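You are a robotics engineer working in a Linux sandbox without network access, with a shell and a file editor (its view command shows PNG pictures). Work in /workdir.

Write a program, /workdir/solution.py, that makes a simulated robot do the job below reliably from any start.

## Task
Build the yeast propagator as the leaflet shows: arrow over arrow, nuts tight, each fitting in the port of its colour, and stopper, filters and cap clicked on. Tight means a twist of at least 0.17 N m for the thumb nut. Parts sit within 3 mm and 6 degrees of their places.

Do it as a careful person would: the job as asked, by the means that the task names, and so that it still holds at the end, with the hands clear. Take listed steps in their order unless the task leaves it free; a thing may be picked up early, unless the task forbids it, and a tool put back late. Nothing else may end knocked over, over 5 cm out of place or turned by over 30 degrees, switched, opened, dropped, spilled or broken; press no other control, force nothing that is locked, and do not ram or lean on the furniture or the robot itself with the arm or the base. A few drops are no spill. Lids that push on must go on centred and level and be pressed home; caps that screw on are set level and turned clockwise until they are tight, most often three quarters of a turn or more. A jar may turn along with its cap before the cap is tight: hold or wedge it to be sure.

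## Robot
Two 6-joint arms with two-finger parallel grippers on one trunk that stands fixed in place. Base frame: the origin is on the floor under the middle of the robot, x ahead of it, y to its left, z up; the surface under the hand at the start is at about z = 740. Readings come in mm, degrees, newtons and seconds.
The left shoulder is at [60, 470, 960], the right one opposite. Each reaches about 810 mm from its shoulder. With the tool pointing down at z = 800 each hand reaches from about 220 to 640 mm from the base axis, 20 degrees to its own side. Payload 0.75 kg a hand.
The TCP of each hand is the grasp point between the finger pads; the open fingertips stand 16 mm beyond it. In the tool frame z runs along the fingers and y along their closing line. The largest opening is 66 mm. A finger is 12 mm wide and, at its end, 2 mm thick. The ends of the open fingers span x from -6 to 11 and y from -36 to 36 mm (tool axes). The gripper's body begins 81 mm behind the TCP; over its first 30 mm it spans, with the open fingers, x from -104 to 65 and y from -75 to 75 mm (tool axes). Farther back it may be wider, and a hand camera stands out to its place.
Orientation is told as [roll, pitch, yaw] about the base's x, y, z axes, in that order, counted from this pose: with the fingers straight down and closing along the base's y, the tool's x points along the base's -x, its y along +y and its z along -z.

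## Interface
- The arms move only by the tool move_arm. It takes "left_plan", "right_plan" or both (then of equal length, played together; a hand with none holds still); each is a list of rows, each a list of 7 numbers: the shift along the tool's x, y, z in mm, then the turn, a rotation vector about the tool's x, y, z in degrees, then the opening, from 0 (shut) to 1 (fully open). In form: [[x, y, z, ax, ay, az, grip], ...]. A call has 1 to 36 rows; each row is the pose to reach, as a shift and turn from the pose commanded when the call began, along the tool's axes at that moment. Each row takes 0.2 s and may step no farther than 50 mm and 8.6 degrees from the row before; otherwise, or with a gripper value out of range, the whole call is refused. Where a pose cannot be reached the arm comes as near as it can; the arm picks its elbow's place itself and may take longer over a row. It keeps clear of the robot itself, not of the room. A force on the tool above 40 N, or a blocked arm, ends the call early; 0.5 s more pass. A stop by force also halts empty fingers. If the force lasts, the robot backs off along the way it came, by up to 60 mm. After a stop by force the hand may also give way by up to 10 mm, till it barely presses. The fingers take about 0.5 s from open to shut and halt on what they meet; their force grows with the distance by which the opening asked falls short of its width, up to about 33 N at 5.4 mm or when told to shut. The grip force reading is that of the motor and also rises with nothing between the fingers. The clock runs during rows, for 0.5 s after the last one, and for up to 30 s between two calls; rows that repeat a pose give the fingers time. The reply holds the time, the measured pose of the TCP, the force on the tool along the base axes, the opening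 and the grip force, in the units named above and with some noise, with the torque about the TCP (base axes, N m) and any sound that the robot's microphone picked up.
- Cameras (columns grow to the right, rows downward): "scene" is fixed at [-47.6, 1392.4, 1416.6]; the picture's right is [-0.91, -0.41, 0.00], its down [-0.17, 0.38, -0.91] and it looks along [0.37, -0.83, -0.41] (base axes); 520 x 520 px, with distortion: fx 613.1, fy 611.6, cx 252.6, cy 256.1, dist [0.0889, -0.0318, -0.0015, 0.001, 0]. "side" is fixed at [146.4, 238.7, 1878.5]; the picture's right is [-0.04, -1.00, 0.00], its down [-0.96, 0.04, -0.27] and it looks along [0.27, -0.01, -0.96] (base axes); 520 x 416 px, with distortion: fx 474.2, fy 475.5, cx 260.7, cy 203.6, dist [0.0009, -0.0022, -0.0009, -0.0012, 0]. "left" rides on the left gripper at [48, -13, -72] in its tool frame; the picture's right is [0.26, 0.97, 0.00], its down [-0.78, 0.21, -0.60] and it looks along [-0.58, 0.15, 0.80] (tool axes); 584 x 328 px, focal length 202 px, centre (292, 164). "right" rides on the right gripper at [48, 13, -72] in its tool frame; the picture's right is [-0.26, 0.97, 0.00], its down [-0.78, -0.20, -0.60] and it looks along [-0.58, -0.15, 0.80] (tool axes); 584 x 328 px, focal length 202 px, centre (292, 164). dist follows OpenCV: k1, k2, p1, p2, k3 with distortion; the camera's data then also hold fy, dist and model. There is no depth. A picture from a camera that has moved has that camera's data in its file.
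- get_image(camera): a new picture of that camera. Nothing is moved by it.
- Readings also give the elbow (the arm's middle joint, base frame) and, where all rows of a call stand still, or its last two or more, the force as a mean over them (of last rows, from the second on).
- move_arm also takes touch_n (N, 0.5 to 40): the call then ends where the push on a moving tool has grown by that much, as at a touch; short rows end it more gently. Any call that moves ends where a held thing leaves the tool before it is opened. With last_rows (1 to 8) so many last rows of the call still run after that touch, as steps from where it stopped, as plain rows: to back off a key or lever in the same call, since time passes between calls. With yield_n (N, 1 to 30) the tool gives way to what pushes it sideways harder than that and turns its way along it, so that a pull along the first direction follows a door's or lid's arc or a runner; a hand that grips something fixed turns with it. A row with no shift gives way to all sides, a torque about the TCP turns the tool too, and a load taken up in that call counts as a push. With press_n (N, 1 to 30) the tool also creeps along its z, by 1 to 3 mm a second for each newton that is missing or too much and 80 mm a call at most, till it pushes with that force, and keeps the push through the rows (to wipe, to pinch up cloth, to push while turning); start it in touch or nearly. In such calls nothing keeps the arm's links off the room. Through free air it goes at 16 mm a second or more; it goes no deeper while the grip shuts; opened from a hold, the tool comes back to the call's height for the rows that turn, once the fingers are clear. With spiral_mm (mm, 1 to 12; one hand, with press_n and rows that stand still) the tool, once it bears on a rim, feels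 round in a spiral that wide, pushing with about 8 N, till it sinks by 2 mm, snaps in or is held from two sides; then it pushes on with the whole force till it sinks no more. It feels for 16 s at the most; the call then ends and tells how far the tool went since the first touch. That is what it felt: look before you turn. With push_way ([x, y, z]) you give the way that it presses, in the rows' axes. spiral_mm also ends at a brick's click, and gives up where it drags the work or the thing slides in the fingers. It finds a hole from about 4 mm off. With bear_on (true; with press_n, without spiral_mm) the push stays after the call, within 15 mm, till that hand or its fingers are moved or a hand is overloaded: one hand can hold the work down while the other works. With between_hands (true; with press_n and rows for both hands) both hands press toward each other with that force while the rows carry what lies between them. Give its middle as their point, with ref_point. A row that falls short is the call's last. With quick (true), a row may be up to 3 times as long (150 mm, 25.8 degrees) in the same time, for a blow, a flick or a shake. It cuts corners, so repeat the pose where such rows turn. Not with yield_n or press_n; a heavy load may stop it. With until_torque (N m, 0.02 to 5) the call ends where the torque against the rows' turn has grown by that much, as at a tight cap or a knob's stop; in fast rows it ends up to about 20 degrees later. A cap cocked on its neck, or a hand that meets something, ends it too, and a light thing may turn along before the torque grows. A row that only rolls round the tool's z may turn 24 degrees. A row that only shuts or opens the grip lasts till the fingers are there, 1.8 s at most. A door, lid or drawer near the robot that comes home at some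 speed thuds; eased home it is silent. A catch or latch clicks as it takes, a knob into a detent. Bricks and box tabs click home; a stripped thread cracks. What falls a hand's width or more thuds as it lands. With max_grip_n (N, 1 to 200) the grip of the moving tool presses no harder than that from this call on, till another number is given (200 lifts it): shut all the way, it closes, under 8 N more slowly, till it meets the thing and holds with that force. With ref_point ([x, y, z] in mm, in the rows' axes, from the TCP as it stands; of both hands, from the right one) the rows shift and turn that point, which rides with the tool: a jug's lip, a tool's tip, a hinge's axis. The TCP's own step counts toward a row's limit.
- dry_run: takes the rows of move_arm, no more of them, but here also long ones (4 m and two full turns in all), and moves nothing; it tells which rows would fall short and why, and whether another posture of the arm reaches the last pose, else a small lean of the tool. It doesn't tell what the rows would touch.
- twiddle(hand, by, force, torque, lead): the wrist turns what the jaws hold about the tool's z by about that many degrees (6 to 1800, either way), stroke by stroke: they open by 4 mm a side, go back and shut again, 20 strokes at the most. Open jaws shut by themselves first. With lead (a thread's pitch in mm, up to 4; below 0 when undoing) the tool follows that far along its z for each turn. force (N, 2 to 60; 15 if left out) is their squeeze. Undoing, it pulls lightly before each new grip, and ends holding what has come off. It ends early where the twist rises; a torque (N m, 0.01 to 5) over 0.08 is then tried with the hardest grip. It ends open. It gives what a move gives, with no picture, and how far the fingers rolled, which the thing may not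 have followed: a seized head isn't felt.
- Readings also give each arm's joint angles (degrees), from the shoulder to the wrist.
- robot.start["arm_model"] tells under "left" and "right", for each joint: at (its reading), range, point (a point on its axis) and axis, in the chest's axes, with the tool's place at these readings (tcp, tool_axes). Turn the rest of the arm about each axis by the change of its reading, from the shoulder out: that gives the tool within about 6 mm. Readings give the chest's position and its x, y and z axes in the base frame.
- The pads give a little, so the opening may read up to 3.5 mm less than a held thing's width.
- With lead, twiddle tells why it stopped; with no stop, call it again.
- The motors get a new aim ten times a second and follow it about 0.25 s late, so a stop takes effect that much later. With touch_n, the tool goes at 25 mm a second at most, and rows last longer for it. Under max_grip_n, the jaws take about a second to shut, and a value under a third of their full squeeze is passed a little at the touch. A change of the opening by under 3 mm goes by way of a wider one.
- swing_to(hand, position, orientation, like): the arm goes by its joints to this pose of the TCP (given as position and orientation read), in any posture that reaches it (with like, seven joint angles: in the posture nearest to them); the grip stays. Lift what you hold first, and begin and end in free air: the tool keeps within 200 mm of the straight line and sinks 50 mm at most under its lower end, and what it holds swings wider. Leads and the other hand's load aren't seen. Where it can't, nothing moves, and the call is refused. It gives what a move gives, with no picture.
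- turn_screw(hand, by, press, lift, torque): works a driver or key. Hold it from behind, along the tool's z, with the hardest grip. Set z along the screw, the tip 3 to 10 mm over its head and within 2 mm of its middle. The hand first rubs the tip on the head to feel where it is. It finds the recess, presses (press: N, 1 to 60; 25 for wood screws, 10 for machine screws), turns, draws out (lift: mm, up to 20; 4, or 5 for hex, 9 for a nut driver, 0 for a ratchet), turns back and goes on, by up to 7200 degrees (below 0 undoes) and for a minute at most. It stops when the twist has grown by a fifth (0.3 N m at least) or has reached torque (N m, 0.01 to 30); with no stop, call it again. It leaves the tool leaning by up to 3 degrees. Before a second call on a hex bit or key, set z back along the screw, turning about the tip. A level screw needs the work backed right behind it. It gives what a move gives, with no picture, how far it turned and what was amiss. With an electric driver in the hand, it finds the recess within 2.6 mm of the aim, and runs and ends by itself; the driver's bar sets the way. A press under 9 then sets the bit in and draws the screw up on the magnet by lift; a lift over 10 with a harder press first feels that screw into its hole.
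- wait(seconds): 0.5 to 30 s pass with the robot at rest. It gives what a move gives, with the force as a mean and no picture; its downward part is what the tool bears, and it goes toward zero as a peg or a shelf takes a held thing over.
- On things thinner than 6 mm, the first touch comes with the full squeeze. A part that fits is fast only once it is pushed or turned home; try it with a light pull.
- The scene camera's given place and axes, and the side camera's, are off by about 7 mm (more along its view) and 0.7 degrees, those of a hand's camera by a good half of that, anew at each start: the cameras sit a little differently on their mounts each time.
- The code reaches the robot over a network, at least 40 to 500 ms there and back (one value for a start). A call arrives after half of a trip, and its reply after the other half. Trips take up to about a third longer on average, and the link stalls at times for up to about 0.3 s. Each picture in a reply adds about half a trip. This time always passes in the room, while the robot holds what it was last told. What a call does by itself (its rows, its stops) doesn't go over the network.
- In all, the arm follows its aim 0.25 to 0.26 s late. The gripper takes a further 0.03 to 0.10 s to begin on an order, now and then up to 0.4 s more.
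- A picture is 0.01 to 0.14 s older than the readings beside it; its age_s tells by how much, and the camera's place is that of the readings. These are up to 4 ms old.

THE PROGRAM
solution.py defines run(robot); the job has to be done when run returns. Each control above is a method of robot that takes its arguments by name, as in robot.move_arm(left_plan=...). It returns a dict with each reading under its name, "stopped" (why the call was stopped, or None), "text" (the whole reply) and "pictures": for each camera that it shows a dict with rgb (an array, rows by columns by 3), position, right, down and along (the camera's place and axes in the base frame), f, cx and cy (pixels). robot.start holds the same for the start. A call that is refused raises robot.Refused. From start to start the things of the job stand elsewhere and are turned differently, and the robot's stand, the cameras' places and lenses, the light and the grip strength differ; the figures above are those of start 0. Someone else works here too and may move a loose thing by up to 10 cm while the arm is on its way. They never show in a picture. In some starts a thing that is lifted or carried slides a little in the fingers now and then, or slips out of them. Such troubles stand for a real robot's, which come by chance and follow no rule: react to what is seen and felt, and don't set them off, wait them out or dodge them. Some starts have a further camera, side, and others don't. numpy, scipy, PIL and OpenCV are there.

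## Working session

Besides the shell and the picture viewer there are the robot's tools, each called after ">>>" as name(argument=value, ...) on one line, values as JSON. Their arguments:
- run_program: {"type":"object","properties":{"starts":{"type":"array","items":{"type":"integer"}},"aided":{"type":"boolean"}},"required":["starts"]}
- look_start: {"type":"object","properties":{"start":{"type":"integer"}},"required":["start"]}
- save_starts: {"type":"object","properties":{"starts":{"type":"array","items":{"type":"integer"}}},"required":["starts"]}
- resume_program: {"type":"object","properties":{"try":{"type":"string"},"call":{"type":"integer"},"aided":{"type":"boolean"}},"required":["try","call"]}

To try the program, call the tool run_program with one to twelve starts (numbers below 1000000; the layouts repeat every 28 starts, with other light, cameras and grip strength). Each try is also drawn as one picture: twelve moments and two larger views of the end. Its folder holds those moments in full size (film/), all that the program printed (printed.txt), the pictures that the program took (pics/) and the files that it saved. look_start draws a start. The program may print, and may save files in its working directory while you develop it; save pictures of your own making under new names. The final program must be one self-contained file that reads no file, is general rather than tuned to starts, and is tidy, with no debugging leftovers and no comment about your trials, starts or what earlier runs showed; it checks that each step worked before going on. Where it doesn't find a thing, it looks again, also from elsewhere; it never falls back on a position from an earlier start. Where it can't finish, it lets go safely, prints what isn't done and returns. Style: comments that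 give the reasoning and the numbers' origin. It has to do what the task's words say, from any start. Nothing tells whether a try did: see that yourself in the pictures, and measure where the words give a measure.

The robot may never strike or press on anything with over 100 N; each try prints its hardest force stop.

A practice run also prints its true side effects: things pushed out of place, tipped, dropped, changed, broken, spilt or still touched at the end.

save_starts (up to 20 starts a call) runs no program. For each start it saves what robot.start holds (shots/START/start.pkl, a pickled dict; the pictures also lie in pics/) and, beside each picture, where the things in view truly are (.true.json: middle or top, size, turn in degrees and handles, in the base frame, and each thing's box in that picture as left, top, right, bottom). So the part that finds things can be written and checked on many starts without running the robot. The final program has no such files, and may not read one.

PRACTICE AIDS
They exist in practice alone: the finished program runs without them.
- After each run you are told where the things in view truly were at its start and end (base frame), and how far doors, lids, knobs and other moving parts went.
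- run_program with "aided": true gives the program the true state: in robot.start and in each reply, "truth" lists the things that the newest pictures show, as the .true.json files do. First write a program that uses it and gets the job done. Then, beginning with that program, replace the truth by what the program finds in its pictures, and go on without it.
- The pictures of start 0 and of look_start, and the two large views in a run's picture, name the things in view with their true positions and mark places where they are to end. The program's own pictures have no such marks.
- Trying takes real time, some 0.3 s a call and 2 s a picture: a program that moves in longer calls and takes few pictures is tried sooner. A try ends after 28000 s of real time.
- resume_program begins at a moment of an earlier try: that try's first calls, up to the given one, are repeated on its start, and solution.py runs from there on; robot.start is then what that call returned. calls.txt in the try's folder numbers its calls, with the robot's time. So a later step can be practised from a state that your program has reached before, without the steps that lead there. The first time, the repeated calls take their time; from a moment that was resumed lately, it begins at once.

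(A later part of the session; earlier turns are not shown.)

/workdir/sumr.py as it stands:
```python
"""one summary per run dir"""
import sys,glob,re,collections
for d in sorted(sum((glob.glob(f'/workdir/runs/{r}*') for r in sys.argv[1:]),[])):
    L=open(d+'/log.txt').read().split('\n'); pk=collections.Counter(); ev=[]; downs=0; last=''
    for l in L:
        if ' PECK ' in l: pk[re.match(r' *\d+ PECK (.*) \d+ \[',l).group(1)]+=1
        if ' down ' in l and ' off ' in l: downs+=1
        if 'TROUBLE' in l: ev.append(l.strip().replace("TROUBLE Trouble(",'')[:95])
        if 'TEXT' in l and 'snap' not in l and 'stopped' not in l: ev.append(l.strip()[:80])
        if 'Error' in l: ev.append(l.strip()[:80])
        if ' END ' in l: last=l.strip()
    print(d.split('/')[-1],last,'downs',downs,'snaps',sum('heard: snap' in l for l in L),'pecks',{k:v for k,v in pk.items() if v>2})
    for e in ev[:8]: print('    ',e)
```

>>> run_program(starts=[52,53,54,55,56,57,58,59,60,61,62,63])

```text
start 52: the program ran to its end; ended at 2151 s after 1367 calls; force stops 0; side effects: none; picture: runs/041_start52/film.png
truly, at the start (base frame, mm): propagator stand middle [526.0, 242.0, 821.0], turned -91.0 degrees; culture vessel middle [334.0, 337.0, 792.0], turned -87.0 degrees; baffle cage middle [338.0, 159.0, 782.0], turned -86.0 degrees; impeller middle [303.0, 14.0, 754.0], turned -114.0 degrees; impeller middle [304.0, -136.0, 754.0], turned -116.0 degrees; vessel gasket middle [340.0, 610.0, 746.0], turned -104.0 degrees; head plate middle [557.0, 538.0, 754.0], turned -90.0 degrees; acidity probe middle [600.0, 17.0, 820.0], turned -98.0 degrees; oxygen probe middle [594.0, -28.0, 820.0], turned -98.0 degrees; temperature probe middle [587.0, -74.0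, 820.0], turned -98.0 degrees; air pipe middle [581.0, -119.0, 815.0], turned -98.0 degrees; sample pipe middle [574.0, -165.0, 815.0], turned -98.0 degrees; exhaust condenser middle [567.0, -211.0, 867.0], turned -98.0 degrees; thumb nut middle [377.0, 3.0, 752.0], turned 22.0 degrees; thumb nut middle [386.0, -51.0, 752.0], turned 39.0 degrees; thumb nut middle [380.0, -130.0, 752.0], turned 21.0 degrees
truly, at the end (base frame, mm): propagator stand middle [529.0, 244.0, 821.0], turned -93.0 degrees; culture vessel middle [530.0, 244.0, 826.0], turned -99.0 degrees; baffle cage middle [530.0, 244.0, 821.0], turned -93.0 degrees; impeller middle [530.0, 244.0, 805.0], turned -64.0 degrees; impeller middle [530.0, 244.0, 833.0], turned -64.0 degrees; vessel gasket middle [530.0, 244.0, 877.0], turned -178.0 degrees; head plate middle [529.0, 243.0, 897.0], turned -93.0 degrees; acidity probe middle [568.0, 263.0, 869.0], turned 47.0 degrees; oxygen probe middle [566.0, 220.0, 869.0], turned 16.0 degrees; temperature probe middle [527.0, 200.0, 869.0], turned 46.0 degrees; air pipe middle [531.0, 286.0, 864.0], turned 55.0 degrees; sample pipe middle [491.0, 224.0, 864.0], turned 57.0 degrees; exhaust condenser middle [529.0, 243.0, 930.0], turned 56.0 degrees; thumb nut middle [612.0, 240.0, 901.0], turned -8.0 degrees; thumb nut middle [485.0, 314.0, 901.0], turned 26.0 degrees; thumb nut middle [478.0, 179.0, 901.0], turned 72.0 degrees
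The propagator is built.

start 53: the program ran to its end; ended at 2017 s after 1435 calls; force stops 0; side effects: none; picture: runs/041_start53/film.png
truly, at the start (base frame, mm): propagator stand middle [490.0, 150.0, 821.0], turned -90.0 degrees; culture vessel middle [335.0, 351.0, 792.0], turned -90.0 degrees; baffle cage middle [356.0, -26.0, 782.0], turned -95.0 degrees; impeller middle [336.0, -156.0, 754.0], turned -90.0 degrees; impeller middle [315.0, -244.0, 754.0], turned -110.0 degrees; vessel gasket middle [344.0, 530.0, 746.0], turned -93.0 degrees; head plate middle [542.0, 479.0, 754.0], turned -95.0 degrees; acidity probe middle [590.0, -55.0, 820.0], turned -78.0 degrees; oxygen probe middle [600.0, -100.0, 820.0], turned -78.0 degrees; temperature probe middle [609.0, -145.0, 820.0], turned -78.0 degrees; air pipe middle [618.0, -190.0, 815.0], turned -78.0 degrees; sample pipe middle [628.0, -235.0, 815.0], turned -78.0 degrees; exhaust condenser middle [637.0, -280.0, 867.0], turned -78.0 degrees; thumb nut middle [424.0, -141.0, 752.0], turned 1.0 degrees; thumb nut middle [399.0, -203.0, 752.0], turned -4.0 degrees; thumb nut middle [487.0, -289.0, 752.0], turned -6.0 degrees
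truly, at the end (base frame, mm): propagator stand middle [491.0, 151.0, 821.0], turned -90.0 degrees; culture vessel middle [491.0, 151.0, 826.0], turned -110.0 degrees; baffle cage middle [490.0, 151.0, 821.0], turned -90.0 degrees; impeller middle [490.0, 151.0, 833.0], turned -60.0 degrees; impeller middle [490.0, 151.0, 805.0], turned -60.0 degrees; vessel gasket middle [491.0, 151.0, 877.0], turned -144.0 degrees; head plate middle [491.0, 150.0, 897.0], turned -90.0 degrees; acidity probe middle [528.0, 172.0, 869.0], turned 50.0 degrees; oxygen probe middle [528.0, 128.0, 869.0], turned 9.0 degrees; temperature probe middle [490.0, 107.0, 869.0], turned -10.0 degrees; air pipe middle [491.0, 194.0, 864.0], turned 21.0 degrees; sample pipe middle [453.0, 129.0, 864.0], turned 60.0 degrees; exhaust condenser middle [491.0, 151.0, 930.0], turned 47.0 degrees; thumb nut middle [443.0, 83.0, 901.0], turned 0.0 degrees; thumb nut middle [574.0, 151.0, 901.0], turned -18.0 degrees; thumb nut middle [444.0, 219.0, 901.0], turned 39.0 degrees
The propagator is built.

start 54: the program ran to its end; ended at 2374 s after 1508 calls; force stops 0; side effects: none; picture: runs/041_start54/film.png
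truly, at the start (base frame, mm): propagator stand middle [530.0, 141.0, 821.0], turned -82.0 degrees; culture vessel middle [331.0, 211.0, 792.0], turned -90.0 degrees; baffle cage middle [327.0, -7.0, 782.0], turned -90.0 degrees; impeller middle [301.0, -124.0, 754.0], turned -67.0 degrees; impeller middle [283.0, -229.0, 754.0], turned -88.0 degrees; vessel gasket middle [327.0, 448.0, 746.0], turned -95.0 degrees; head plate middle [553.0, 405.0, 754.0], turned -96.0 degrees; acidity probe middle [679.0, -50.0, 820.0], turned -112.0 degrees; oxygen probe middle [662.0, -93.0, 820.0], turned -112.0 degrees; temperature probe middle [645.0, -135.0, 820.0], turned -112.0 degrees; air pipe middle [628.0, -178.0, 815.0], turned -112.0 degrees; sample pipe middle [611.0, -221.0, 815.0], turned -112.0 degrees; exhaust condenser middle [594.0, -264.0, 867.0], turned -112.0 degrees; thumb nut middle [378.0, -114.0, 752.0], turned 3.0 degrees; thumb nut middle [514.0, -166.0, 752.0], turned -26.0 degrees; thumb nut middle [400.0, -229.0, 752.0], turned -35.0 degrees
truly, at the end (base frame, mm): propagator stand middle [530.0, 141.0, 821.0], turned -83.0 degrees; culture vessel middle [530.0, 140.0, 826.0], turned -114.0 degrees; baffle cage middle [531.0, 139.0, 821.0], turned -83.0 degrees; impeller middle [531.0, 139.0, 805.0], turned -23.0 degrees; impeller middle [531.0, 138.0, 833.0], turned -23.0 degrees; vessel gasket middle [531.0, 141.0, 877.0], turned -109.0 degrees; head plate middle [531.0, 141.0, 897.0], turned -83.0 degrees; acidity probe middle [565.0, 167.0, 869.0], turned 27.0 degrees; oxygen probe middle [571.0, 124.0, 869.0], turned 7.0 degrees; temperature probe middle [536.0, 99.0, 869.0], turned 27.0 degrees; air pipe middle [525.0, 184.0, 864.0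], turned 7.0 degrees; sample pipe middle [497.0, 116.0, 864.0], turned 98.0 degrees; exhaust condenser middle [531.0, 141.0, 930.0], turned 38.0 degrees; thumb nut middle [474.0, 202.0, 901.0], turned -17.0 degrees; thumb nut middle [492.0, 67.0, 901.0], turned -16.0 degrees; thumb nut middle [613.0, 152.0, 901.0], turned -8.0 degrees
the impeller 1 is not where it was; trying again
The propagator is built.

start 55: the program ran to its end; ended at 2331 s after 1576 calls; force stops 0; side effects: none; picture: runs/041_start55/film.png
truly, at the start (base frame, mm): propagator stand middle [490.0, 150.0, 821.0], turned -90.0 degrees; culture vessel middle [328.0, 360.0, 792.0], turned -91.0 degrees; baffle cage middle [317.0, 36.0, 782.0], turned -89.0 degrees; impeller middle [314.0, -147.0, 754.0], turned -111.0 degrees; impeller middle [285.0, -239.0, 754.0], turned -86.0 degrees; vessel gasket middle [337.0, 543.0, 746.0], turned -88.0 degrees; head plate middle [546.0, 451.0, 754.0], turned -95.0 degrees; acidity probe middle [652.0, -63.0, 820.0], turned -99.0 degrees; oxygen probe middle [644.0, -108.0, 820.0], turned -99.0 degrees; temperature probe middle [636.0, -154.0, 820.0], turned -99.0 degrees; air pipe middle [629.0, -199.0, 815.0], turned -99.0 degrees; sample pipe middle [621.0, -244.0, 815.0], turned -99.0 degrees; exhaust condenser middle [614.0, -290.0, 867.0], turned -99.0 degrees; thumb nut middle [297.0, -60.0, 752.0], turned 3.0 degrees; thumb nut middle [412.0, -153.0, 752.0], turned -20.0 degrees; thumb nut middle [347.0, -267.0, 752.0], turned 6.0 degrees
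truly, at the end (base frame, mm): propagator stand middle [491.0, 151.0, 821.0], turned -91.0 degrees; culture vessel middle [492.0, 151.0, 826.0], turned -111.0 degrees; baffle cage middle [493.0, 150.0, 821.0], turned -91.0 degrees; impeller middle [493.0, 150.0, 805.0], turned -91.0 degrees; impeller middle [492.0, 150.0, 833.0], turned -31.0 degrees; vessel gasket middle [492.0, 150.0, 877.0], turned -148.0 degrees; head plate middle [492.0, 150.0, 897.0], turned -91.0 degrees; acidity probe middle [530.0, 171.0, 869.0], turned 28.0 degrees; oxygen probe middle [529.0, 128.0, 869.0], turned 17.0 degrees; temperature probe middle [492.0, 107.0, 869.0], turned 9.0 degrees; air pipe middle [493.0, 193.0, 864.0], turned 56.0 degrees; sample pipe middle [454.0, 129.0, 864.0], turned 60.0 degrees; exhaust condenser middle [492.0, 150.0, 930.0], turned 30.0 degrees; thumb nut middle [444.0, 219.0, 901.0], turned 14.0 degrees; thumb nut middle [443.0, 83.0, 901.0], turned -51.0 degrees; thumb nut middle [574.0, 150.0, 901.0], turned 3.0 degrees
the right arm was stopped: out of reach; trying again
The propagator is built.

start 56: the program ran to its end; ended at 2210 s after 1251 calls; force stops 0; side effects: none; picture: runs/041_start56/film.png
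truly, at the start (base frame, mm): propagator stand middle [506.0, 259.0, 821.0], turned -90.0 degrees; culture vessel middle [353.0, 445.0, 792.0], turned -90.0 degrees; baffle cage middle [323.0, 101.0, 782.0], turned -88.0 degrees; impeller middle [338.0, -29.0, 754.0], turned -86.0 degrees; impeller middle [332.0, -107.0, 754.0], turned -102.0 degrees; vessel gasket middle [344.0, 644.0, 746.0], turned -73.0 degrees; head plate middle [559.0, 513.0, 754.0], turned -85.0 degrees; acidity probe middle [573.0, 93.0, 820.0], turned -77.0 degrees; oxygen probe middle [584.0, 48.0, 820.0], turned -77.0 degrees; temperature probe middle [594.0, 3.0, 820.0], turned -77.0 degrees; air pipe middle [604.0, -42.0, 815.0], turned -77.0 degrees; sample pipe middle [615.0, -87.0, 815.0], turned -77.0 degrees; exhaust condenser middle [625.0, -131.0, 867.0], turned -77.0 degrees; thumb nut middle [422.0, 12.0, 752.0], turned 7.0 degrees; thumb nut middle [422.0, -76.0, 752.0], turned -9.0 degrees; thumb nut middle [501.0, -220.0, 752.0], turned 8.0 degrees
truly, at the end (base frame, mm): propagator stand middle [506.0, 260.0, 821.0], turned -90.0 degrees; culture vessel middle [505.0, 259.0, 826.0], turned -119.0 degrees; baffle cage middle [505.0, 258.0, 821.0], turned -90.0 degrees; impeller middle [505.0, 258.0, 805.0], turned -30.0 degrees; impeller middle [505.0, 258.0, 833.0], turned -29.0 degrees; vessel gasket middle [506.0, 260.0, 877.0], turned -143.0 degrees; head plate middle [507.0, 260.0, 897.0], turned -90.0 degrees; acidity probe middle [544.0, 281.0, 869.0], turned -70.0 degrees; oxygen probe middle [544.0, 238.0, 869.0], turned 29.0 degrees; temperature probe middle [507.0, 217.0, 869.0], turned 51.0 degrees; air pipe middle [506.0, 303.0, 864.0], turned 79.0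 degrees; sample pipe middle [469.0, 238.0, 864.0], turned 60.0 degrees; exhaust condenser middle [506.0, 260.0, 930.0], turned 40.0 degrees; thumb nut middle [458.0, 192.0, 901.0], turned -6.0 degrees; thumb nut middle [459.0, 328.0, 901.0], turned -25.0 degrees; thumb nut middle [589.0, 259.0, 901.0], turned 46.0 degrees
The propagator is built.

start 57: the program ran to its end; ended at 1626 s after 957 calls; force stops 0; side effects: none; picture: runs/041_start57/film.png
truly, at the start (base frame, mm): propagator stand middle [532.0, 326.0, 821.0], turned -86.0 degrees; culture vessel middle [370.0, 542.0, 792.0], turned -95.0 degrees; baffle cage middle [330.0, 179.0, 782.0], turned -79.0 degrees; impeller middle [316.0, 64.0, 754.0], turned -91.0 degrees; impeller middle [308.0, -6.0, 754.0], turned -91.0 degrees; vessel gasket middle [372.0, 726.0, 746.0], turned -85.0 degrees; head plate middle [559.0, 592.0, 754.0], turned -91.0 degrees; acidity probe middle [630.0, 150.0, 820.0], turned -100.0 degrees; oxygen probe middle [622.0, 105.0, 820.0], turned -100.0 degrees; temperature probe middle [613.0, 59.0, 820.0], turned -100.0 degrees; air pipe middle [605.0, 14.0, 815.0], turned -100.0 degrees; sample pipe middle [597.0, -31.0, 815.0], turned -100.0 degrees; exhaust condenser middle [588.0, -76.0, 867.0], turned -100.0 degrees; thumb nut middle [397.0, 54.0, 752.0], turned 1.0 degrees; thumb nut middle [509.0, 38.0, 752.0], turned -10.0 degrees; thumb nut middle [352.0, -68.0, 752.0], turned 24.0 degrees
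truly, at the end (base frame, mm): propagator stand middle [531.0, 328.0, 821.0], turned -88.0 degrees; culture vessel middle [531.0, 327.0, 826.0], turned -125.0 degrees; baffle cage middle [531.0, 328.0, 821.0], turned -90.0 degrees; impeller middle [531.0, 327.0, 833.0], turned -30.0 degrees; impeller middle [531.0, 328.0, 805.0], turned -30.0 degrees; vessel gasket middle [530.0, 327.0, 877.0], turned -148.0 degrees; head plate middle [531.0, 328.0, 897.0], turned -88.0 degrees; acidity probe middle [630.0, 150.0, 820.0], turned -100.0 degrees; oxygen probe middle [622.0, 105.0, 820.0], turned -100.0 degrees; temperature probe middle [533.0, 285.0, 869.0], turned 44.0 degrees; air pipe middle [530.0, 371.0, 864.0], turned 61.0 degrees; sample pipe middle [495.0, 305.0, 864.0], turned 71.0 degrees; exhaust condenser middle [588.0, -76.0, 867.0], turned -100.0 degrees; thumb nut middle [485.0, 258.0, 901.0], turned -23.0 degrees; thumb nut middle [614.0, 330.0, 901.0], turned -24.0 degrees; thumb nut middle [481.0, 394.0, 901.0], turned 18.0 degrees
neither hand gets at the oxygen probe; trying again
neither hand gets at the oxygen probe; trying again
neither hand gets at the oxygen probe; trying again
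neither hand gets at the oxygen probe; trying again
neither hand gets at the oxygen probe; trying again
Stopped, since neither hand gets at the oxygen probe. Not done: oxygen probe, acidity probe, condenser, cap, air filter, exhaust filter

start 58: the program ran to its end; ended at 2185 s after 1390 calls; force stops 0; side effects: none; picture: runs/041_start58/film.png
truly, at the start (base frame, mm): propagator stand middle [524.0, 157.0, 821.0], turned -88.0 degrees; culture vessel middle [342.0, 353.0, 792.0], turned -88.0 degrees; baffle cage middle [314.0, 64.0, 782.0], turned -91.0 degrees; impeller middle [329.0, -150.0, 754.0], turned -124.0 degrees; impeller middle [315.0, -254.0, 754.0], turned -78.0 degrees; vessel gasket middle [331.0, 564.0, 746.0], turned -83.0 degrees; head plate middle [552.0, 470.0, 754.0], turned -86.0 degrees; acidity probe middle [606.0, -65.0, 820.0], turned -71.0 degrees; oxygen probe middle [621.0, -109.0, 820.0], turned -71.0 degrees; temperature probe middle [636.0, -152.0, 820.0], turned -71.0 degrees; air pipe middle [650.0, -196.0, 815.0], turned -71.0 degrees; sample pipe middle [665.0, -239.0, 815.0], turned -71.0 degrees; exhaust condenser middle [680.0, -283.0, 867.0], turned -71.0 degrees; thumb nut middle [280.0, -58.0, 752.0], turned -1.0 degrees; thumb nut middle [342.0, -58.0, 752.0], turned -21.0 degrees; thumb nut middle [414.0, -185.0, 752.0], turned 22.0 degrees
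truly, at the end (base frame, mm): propagator stand middle [525.0, 158.0, 821.0], turned -88.0 degrees; culture vessel middle [525.0, 158.0, 826.0], turned -88.0 degrees; baffle cage middle [524.0, 159.0, 821.0], turned -88.0 degrees; impeller middle [524.0, 160.0, 833.0], turned -88.0 degrees; impeller middle [524.0, 159.0, 805.0], turned -28.0 degrees; vessel gasket middle [525.0, 158.0, 877.0], turned -131.0 degrees; head plate middle [525.0, 157.0, 897.0], turned -88.0 degrees; acidity probe middle [562.0, 180.0, 869.0], turned 41.0 degrees; oxygen probe middle [563.0, 137.0, 869.0], turned 62.0 degrees; temperature probe middle [527.0, 114.0, 869.0], turned 21.0 degrees; air pipe middle [524.0, 200.0, 864.0], turned 21.0 degrees; sample pipe middle [489.0, 134.0, 864.0], turned 55.0 degrees; exhaust condenser middle [525.0, 157.0, 930.0], turned 32.0 degrees; thumb nut middle [480.0, 88.0, 901.0], turned -5.0 degrees; thumb nut middle [475.0, 224.0, 901.0], turned -76.0 degrees; thumb nut middle [608.0, 161.0, 901.0], turned 28.0 degrees
The propagator is built.

start 59: the program ran to its end; ended at 2139 s after 1299 calls; force stops 0; side effects: none; picture: runs/041_start59/film.png
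truly, at the start (base frame, mm): propagator stand middle [526.0, 255.0, 821.0], turned -90.0 degrees; culture vessel middle [354.0, 458.0, 792.0], turned -95.0 degrees; baffle cage middle [316.0, 182.0, 782.0], turned -91.0 degrees; impeller middle [402.0, 47.0, 754.0], turned -61.0 degrees; impeller middle [308.0, -56.0, 754.0], turned -92.0 degrees; vessel gasket middle [343.0, 645.0, 746.0], turned -84.0 degrees; head plate middle [554.0, 522.0, 754.0], turned -89.0 degrees; acidity probe middle [551.0, 26.0, 820.0], turned -60.0 degrees; oxygen probe middle [574.0, -14.0, 820.0], turned -60.0 degrees; temperature probe middle [596.0, -54.0, 820.0], turned -60.0 degrees; air pipe middle [619.0, -94.0, 815.0], turned -60.0 degrees; sample pipe middle [642.0, -134.0, 815.0], turned -60.0 degrees; exhaust condenser middle [664.0, -175.0, 867.0], turned -60.0 degrees; thumb nut middle [293.0, 84.0, 752.0], turned 31.0 degrees; thumb nut middle [430.0, -59.0, 752.0], turned 7.0 degrees; thumb nut middle [400.0, -197.0, 752.0], turned 11.0 degrees
truly, at the end (base frame, mm): propagator stand middle [526.0, 256.0, 821.0], turned -91.0 degrees; culture vessel middle [526.0, 256.0, 826.0], turned -127.0 degrees; baffle cage middle [526.0, 257.0, 821.0], turned -91.0 degrees; impeller middle [526.0, 257.0, 805.0], turned -31.0 degrees; impeller middle [526.0, 257.0, 833.0], turned -31.0 degrees; vessel gasket middle [527.0, 256.0, 877.0], turned -135.0 degrees; head plate middle [526.0, 257.0, 897.0], turned -90.0 degrees; acidity probe middle [563.0, 278.0, 869.0], turned -41.0 degrees; oxygen probe middle [563.0, 235.0, 869.0], turned 51.0 degrees; temperature probe middle [526.0, 213.0, 869.0], turned 29.0 degrees; air pipe middle [526.0, 300.0, 864.0], turned 59.0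 degrees; sample pipe middle [488.0, 236.0, 864.0], turned 66.0 degrees; exhaust condenser middle [526.0, 257.0, 930.0], turned 59.0 degrees; thumb nut middle [609.0, 255.0, 901.0], turned 38.0 degrees; thumb nut middle [479.0, 325.0, 901.0], turned 5.0 degrees; thumb nut middle [478.0, 189.0, 901.0], turned -5.0 degrees
The propagator is built.

start 60: the program ran to its end; ended at 2026 s after 1337 calls; force stops 0; side effects: none; picture: runs/041_start60/film.png
truly, at the start (base frame, mm): propagator stand middle [490.0, 250.0, 821.0], turned -90.0 degrees; culture vessel middle [347.0, 458.0, 792.0], turned -85.0 degrees; baffle cage middle [347.0, 80.0, 782.0], turned -90.0 degrees; impeller middle [298.0, -30.0, 754.0], turned -113.0 degrees; impeller middle [280.0, -135.0, 754.0], turned -90.0 degrees; vessel gasket middle [341.0, 664.0, 746.0], turned -85.0 degrees; head plate middle [537.0, 556.0, 754.0], turned -91.0 degrees; acidity probe middle [564.0, 88.0, 820.0], turned -86.0 degrees; oxygen probe middle [568.0, 42.0, 820.0], turned -86.0 degrees; temperature probe middle [571.0, -4.0, 820.0], turned -86.0 degrees; air pipe middle [575.0, -50.0, 815.0], turned -86.0 degrees; sample pipe middle [578.0, -96.0, 815.0], turned -86.0 degrees; exhaust condenser middle [582.0, -141.0, 867.0], turned -86.0 degrees; thumb nut middle [394.0, -45.0, 752.0], turned -2.0 degrees; thumb nut middle [337.0, -105.0, 752.0], turned 23.0 degrees; thumb nut middle [396.0, -135.0, 752.0], turned -29.0 degrees
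truly, at the end (base frame, mm): propagator stand middle [490.0, 250.0, 821.0], turned -90.0 degrees; culture vessel middle [490.0, 251.0, 826.0], turned -114.0 degrees; baffle cage middle [489.0, 249.0, 821.0], turned -89.0 degrees; impeller middle [489.0, 249.0, 833.0], turned -88.0 degrees; impeller middle [489.0, 250.0, 805.0], turned -29.0 degrees; vessel gasket middle [491.0, 251.0, 877.0], turned -156.0 degrees; head plate middle [490.0, 250.0, 897.0], turned -90.0 degrees; acidity probe middle [527.0, 271.0, 869.0], turned -63.0 degrees; oxygen probe middle [527.0, 228.0, 869.0], turned 31.0 degrees; temperature probe middle [490.0, 206.0, 869.0], turned 54.0 degrees; air pipe middle [490.0, 293.0, 864.0], turned 87.0 degrees; sample pipe middle [452.0, 228.0, 864.0], turned 60.0 degrees; exhaust condenser middle [489.0, 249.0, 930.0], turned 50.0 degrees; thumb nut middle [573.0, 250.0, 901.0], turned 5.0 degrees; thumb nut middle [443.0, 318.0, 901.0], turned 24.0 degrees; thumb nut middle [443.0, 182.0, 901.0], turned -34.0 degrees
the baffle cage is not where it was; trying again
The propagator is built.

start 61: the program ran to its end; ended at 2069 s after 1320 calls; force stops 0; side effects: none; picture: runs/041_start61/film.png
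truly, at the start (base frame, mm): propagator stand middle [527.0, 230.0, 821.0], turned -86.0 degrees; culture vessel middle [347.0, 458.0, 792.0], turned -97.0 degrees; baffle cage middle [333.0, 118.0, 782.0], turned -80.0 degrees; impeller middle [285.0, -53.0, 754.0], turned -98.0 degrees; impeller middle [332.0, -165.0, 754.0], turned -79.0 degrees; vessel gasket middle [331.0, 650.0, 746.0], turned -91.0 degrees; head plate middle [548.0, 535.0, 754.0], turned -93.0 degrees; acidity probe middle [607.0, 70.0, 820.0], turned -95.0 degrees; oxygen probe middle [603.0, 24.0, 820.0], turned -95.0 degrees; temperature probe middle [599.0, -22.0, 820.0], turned -95.0 degrees; air pipe middle [595.0, -68.0, 815.0], turned -95.0 degrees; sample pipe middle [591.0, -113.0, 815.0], turned -95.0 degrees; exhaust condenser middle [586.0, -159.0, 867.0], turned -95.0 degrees; thumb nut middle [367.0, -36.0, 752.0], turned -38.0 degrees; thumb nut middle [418.0, -10.0, 752.0], turned 15.0 degrees; thumb nut middle [407.0, -81.0, 752.0], turned 0.0 degrees
truly, at the end (base frame, mm): propagator stand middle [528.0, 231.0, 821.0], turned -86.0 degrees; culture vessel middle [529.0, 231.0, 826.0], turned -120.0 degrees; baffle cage middle [529.0, 230.0, 821.0], turned -87.0 degrees; impeller middle [529.0, 230.0, 833.0], turned -87.0 degrees; impeller middle [529.0, 230.0, 805.0], turned -27.0 degrees; vessel gasket middle [528.0, 231.0, 877.0], turned -167.0 degrees; head plate middle [529.0, 231.0, 897.0], turned -86.0 degrees; acidity probe middle [565.0, 254.0, 869.0], turned 42.0 degrees; oxygen probe middle [567.0, 212.0, 869.0], turned 23.0 degrees; temperature probe middle [532.0, 188.0, 869.0], turned 23.0 degrees; air pipe middle [526.0, 273.0, 864.0], turned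 32.0 degrees; sample pipe middle [493.0, 207.0, 864.0], turned 64.0 degrees; exhaust condenser middle [529.0, 231.0, 930.0], turned 43.0 degrees; thumb nut middle [476.0, 296.0, 901.0], turned -32.0 degrees; thumb nut middle [611.0, 237.0, 901.0], turned -25.0 degrees; thumb nut middle [485.0, 161.0, 901.0], turned -8.0 degrees
the vessel is not where it was; trying again
The propagator is built.

start 62: the program ran to its end; ended at 1784 s after 1293 calls; force stops 0; side effects: none; picture: runs/041_start62/film.png
truly, at the start (base frame, mm): propagator stand middle [537.0, 240.0, 821.0], turned -89.0 degrees; culture vessel middle [351.0, 445.0, 792.0], turned -97.0 degrees; baffle cage middle [353.0, 87.0, 782.0], turned -90.0 degrees; impeller middle [287.0, -39.0, 754.0], turned -84.0 degrees; impeller middle [302.0, -148.0, 754.0], turned -55.0 degrees; vessel gasket middle [357.0, 640.0, 746.0], turned -91.0 degrees; head plate middle [544.0, 549.0, 754.0], turned -87.0 degrees; acidity probe middle [561.0, 73.0, 820.0], turned -73.0 degrees; oxygen probe middle [575.0, 29.0, 820.0], turned -73.0 degrees; temperature probe middle [589.0, -15.0, 820.0], turned -73.0 degrees; air pipe middle [603.0, -59.0, 815.0], turned -73.0 degrees; sample pipe middle [616.0, -102.0, 815.0], turned -73.0 degrees; exhaust condenser middle [630.0, -146.0, 867.0], turned -73.0 degrees; thumb nut middle [386.0, -23.0, 752.0], turned 14.0 degrees; thumb nut middle [409.0, -90.0, 752.0], turned 6.0 degrees; thumb nut middle [490.0, -186.0, 752.0], turned 7.0 degrees
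truly, at the end (base frame, mm): propagator stand middle [537.0, 241.0, 821.0], turned -88.0 degrees; culture vessel middle [537.0, 242.0, 826.0], turned -124.0 degrees; baffle cage middle [535.0, 243.0, 821.0], turned -88.0 degrees; impeller middle [535.0, 243.0, 805.0], turned -28.0 degrees; impeller middle [535.0, 243.0, 833.0], turned -28.0 degrees; vessel gasket middle [536.0, 243.0, 877.0], turned -146.0 degrees; head plate middle [537.0, 242.0, 897.0], turned -88.0 degrees; acidity probe middle [573.0, 265.0, 869.0], turned -69.0 degrees; oxygen probe middle [575.0, 222.0, 869.0], turned 41.0 degrees; temperature probe middle [538.0, 199.0, 869.0], turned 21.0 degrees; air pipe middle [536.0, 285.0, 864.0], turned 51.0 degrees; sample pipe middle [501.0, 219.0, 864.0], turned 59.0 degrees; exhaust condenser middle [537.0, 241.0, 930.0], turned 52.0 degrees; thumb nut middle [620.0, 244.0, 901.0], turned -2.0 degrees; thumb nut middle [488.0, 308.0, 901.0], turned -17.0 degrees; thumb nut middle [491.0, 172.0, 901.0], turned -40.0 degrees
The propagator is built.

start 63: the program ran to its end; ended at 2102 s after 1474 calls; force stops 0; side effects: none; picture: runs/041_start63/film.png
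truly, at the start (base frame, mm): propagator stand middle [490.0, 150.0, 821.0], turned -90.0 degrees; culture vessel middle [341.0, 338.0, 792.0], turned -92.0 degrees; baffle cage middle [347.0, -20.0, 782.0], turned -90.0 degrees; impeller middle [309.0, -135.0, 754.0], turned -108.0 degrees; impeller middle [309.0, -224.0, 754.0], turned -72.0 degrees; vessel gasket middle [328.0, 544.0, 746.0], turned -91.0 degrees; head plate middle [547.0, 435.0, 754.0], turned -83.0 degrees; acidity probe middle [656.0, -35.0, 820.0], turned -102.0 degrees; oxygen probe middle [647.0, -80.0, 820.0], turned -102.0 degrees; temperature probe middle [637.0, -125.0, 820.0], turned -102.0 degrees; air pipe middle [628.0, -170.0, 815.0], turned -102.0 degrees; sample pipe middle [618.0, -215.0, 815.0], turned -102.0 degrees; exhaust condenser middle [609.0, -260.0, 867.0], turned -102.0 degrees; thumb nut middle [390.0, -146.0, 752.0], turned 1.0 degrees; thumb nut middle [368.0, -201.0, 752.0], turned 17.0 degrees; thumb nut middle [353.0, -290.0, 752.0], turned -31.0 degrees
truly, at the end (base frame, mm): propagator stand middle [491.0, 151.0, 821.0], turned -90.0 degrees; culture vessel middle [492.0, 150.0, 826.0], turned -101.0 degrees; baffle cage middle [491.0, 150.0, 821.0], turned -90.0 degrees; impeller middle [491.0, 150.0, 805.0], turned -90.0 degrees; impeller middle [491.0, 150.0, 833.0], turned -30.0 degrees; vessel gasket middle [491.0, 150.0, 877.0], turned -142.0 degrees; head plate middle [491.0, 150.0, 897.0], turned -90.0 degrees; acidity probe middle [528.0, 172.0, 869.0], turned 20.0 degrees; oxygen probe middle [528.0, 129.0, 869.0], turned 10.0 degrees; temperature probe middle [491.0, 108.0, 869.0], turned 16.0 degrees; air pipe middle [490.0, 193.0,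 864.0], turned 17.0 degrees; sample pipe middle [453.0, 128.0, 864.0], turned 60.0 degrees; exhaust condenser middle [491.0, 150.0, 930.0], turned 31.0 degrees; thumb nut middle [443.0, 218.0, 901.0], turned 19.0 degrees; thumb nut middle [444.0, 82.0, 901.0], turned 17.0 degrees; thumb nut middle [574.0, 151.0, 901.0], turned -14.0 degrees
the cap is not where it was; trying again
The propagator is built.
```

```bash
cd /workdir; python sumr.py 041; ./lg 041_start57 925 945 | cut -c1-140 | grep -v "REFUSED\|travel"| sed 's/ run .*//' | tail -14; grep "choose" runs/041_start57/log.txt | tail -14 | cut -c1-100
```

```text
041_start52 1353 END t 2150.50 real 2605 downs 143 snaps 4 pecks {'nut 1': 4, 'nut 3': 5, 'exhaust filter': 3}
041_start53 1432 END t 2016.70 real 2322 downs 155 snaps 4 pecks {}
041_start54 1503 END t 2374.30 real 2787 downs 163 snaps 4 pecks {}
     138 'the impeller 1 is not where it was')
041_start55 1566 END t 2330.50 real 2795 downs 169 snaps 4 pecks {'nut 1': 7, 'temperature probe': 3, 'acidity probe': 4}
     1520 TEXT move_arm right hand out of reach, approached as far as the arm can: ro
     1520 'the right arm was stopped: out of reach')
041_start56 1237 END t 2209.70 real 2558 downs 127 snaps 4 pecks {}
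041_start57 954 END t 1625.70 real 2115 downs 88 snaps 1 pecks {}
     937 'neither hand gets at the oxygen probe')
     940 'neither hand gets at the oxygen probe')
     943 'neither hand gets at the oxygen probe')
     947 'neither hand gets at the oxygen probe')
     950 'neither hand gets at the oxygen probe')
     953 'neither hand gets at the oxygen probe')
041_start58 1389 END t 2184.40 real 2517 downs 144 snaps 4 pecks {}
041_start59 1290 END t 2139.20 real 2508 downs 142 snaps 4 pecks {'nut 1': 7}
041_start60 1324 END t 2026.30 real 2330 downs 140 snaps 4 pecks {'stopper': 7}
     76 'the baffle cage is not where it was')
041_start61 1313 END t 2069.30 real 2481 downs 133 snaps 4 pecks {}
     46 'the vessel is not where it was')
041_start62 1285 END t 1783.80 real 2255 downs 134 snaps 4 pecks {'baffle cage': 3}
041_start63 1473 END t 2102.40 real 2515 downs 158 snaps 4 pecks {'acidity probe': 3}
     1322 'the cap is not where it was')
 937 l off [.27 -.1 1.03] F [4.2 1.0 2.5]
 937 choose right oxygen probe [inf inf]
 937 TROUBLE Trouble('neither hand gets at the oxygen probe')
 939 l off [.1 .12 1.4] F [-2.5 -.9 -3.5]
 940 r off [-.81 .73 .1] F [-2.4 -.6 -3.0]
 940 choose left oxygen probe [inf inf inf inf]
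 940 choose right oxygen probe [inf inf]
 940 TROUBLE Trouble('neither hand gets at the oxygen probe')
 942 l off [-.21 .03 .98] F [-3.2 -.5 -3.2]
 943 r off [-. -.38 .69] F [-2.9 -2.8 -3.3]
 943 choose left oxygen probe [inf inf inf inf]
 943 choose right oxygen probe [inf inf]
 943 TROUBLE Trouble('neither hand gets at the oxygen probe')
 945 l off [.11 .26 .51] F [-2.7 .5 -2.7]
 853 choose left temperature probe [inf inf inf inf]
 854 choose right temperature probe [22.44 12.33]
 936 choose left oxygen probe [inf inf inf inf]
 937 choose right oxygen probe [inf inf]
 940 choose left oxygen probe [inf inf inf inf]
 940 choose right oxygen probe [inf inf]
 943 choose left oxygen probe [inf inf inf inf]
 943 choose right oxygen probe [inf inf]
 946 choose left oxygen probe [inf inf inf inf]
 947 choose right oxygen probe [inf inf]
 950 choose left oxygen probe [inf inf inf inf]
 950 choose right oxygen probe [inf inf]
 953 choose left oxygen probe [inf inf inf inf]
 953 choose right oxygen probe [inf inf]
```

```bash
cd /workdir && grep -H " moved [a-z]" runs/041*/log.txt | grep -v REFUSED | sed 's/runs\/041_start//; s/\/log.txt//' | sed -E 's/\[ +/[/g; s/  +/ /g' | awk '{print}' | cut -c1-90 | python -c "
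import sys,re
for l in sys.stdin:
    v=[float(x) for x in re.findall(r'\[(.*?)\]',l)[0].split()]; r=[float(x) for x in re.findall(r'\[(.*?)\]',l+']')[1].split()]
    if sum(x*x for x in v)>6 or sum(x*x for x in r[:2])>20: print(l.strip())
"
```

```text
53: 800 moved stopper 0.77 0.92 [-0.72 1.04 -0.63] [3.26 3.64 -0.03]
55: 240 moved gasket 0.43 0.55 [-0.82 -2.2 -15.65] [1.01 12.33 -1.1 ]
55: 244 moved gasket 0.36 0.84 [-3.58 1.82 -3.38] [-7.23 1.35 1.26]
55:1525 moved exhaust filter 0.42 0.83 [0.39 0.51 -3.64] [3.07 -3.89 -0.09]
56: 995 moved oxygen probe 0.66 0.86 [-0.15 1.73 -4.17] [0.41 0.13 -0. ]
58: 99 moved baffle cage 0.48 0.79 [0.28 0.01 -7.07] [-0.22 -0.21 0.4 ]
58: 215 moved baffle cage 0.40 0.80 [-1.38 2.23 0.08] [-0.01 -0.16 0.04]
58: 215 moved baffle cage 0.80 0.80 [-1.39 2.23 0.07] [0. -0.16 0.03]
58: 246 moved gasket 0.33 0.89 [0.3 0.3 -8. ] [2.18 -0.62 -0.13]
58: 246 moved gasket 0.89 0.93 [0.3 0.32 -7.85] [2.34 -0.68 0.15]
58:1345 moved air filter 0.26 0.77 [2.22 -1.92 0.45] [-0.53 0.12 -0. ]
59: 169 moved impeller 2 0.72 0.86 [0.14 -0.76 4.34] [0.4 0.35 0. ]
60:1141 moved acidity probe 0.25 0.81 [14.08 -4.27 0.22] [-2.18 -7.33 -0.19]
60:1141 moved acidity probe 0.81 0.84 [14. -4.22 0.75] [-2.18 -7.34 -0.05]
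62: 407 moved nut 2 0.52 0.69 [-3.27 0.75 1.65] [0.44 1.2 -0.05]
63: 111 moved baffle cage 0.41 0.67 [-0.01 0.06 -4.81] [-0.1 -0.14 -0.4 ]
63:1007 moved temperature probe 0.69 0.85 [0.95 0.67 -4.58] [0.33 0.01 0. ]
```

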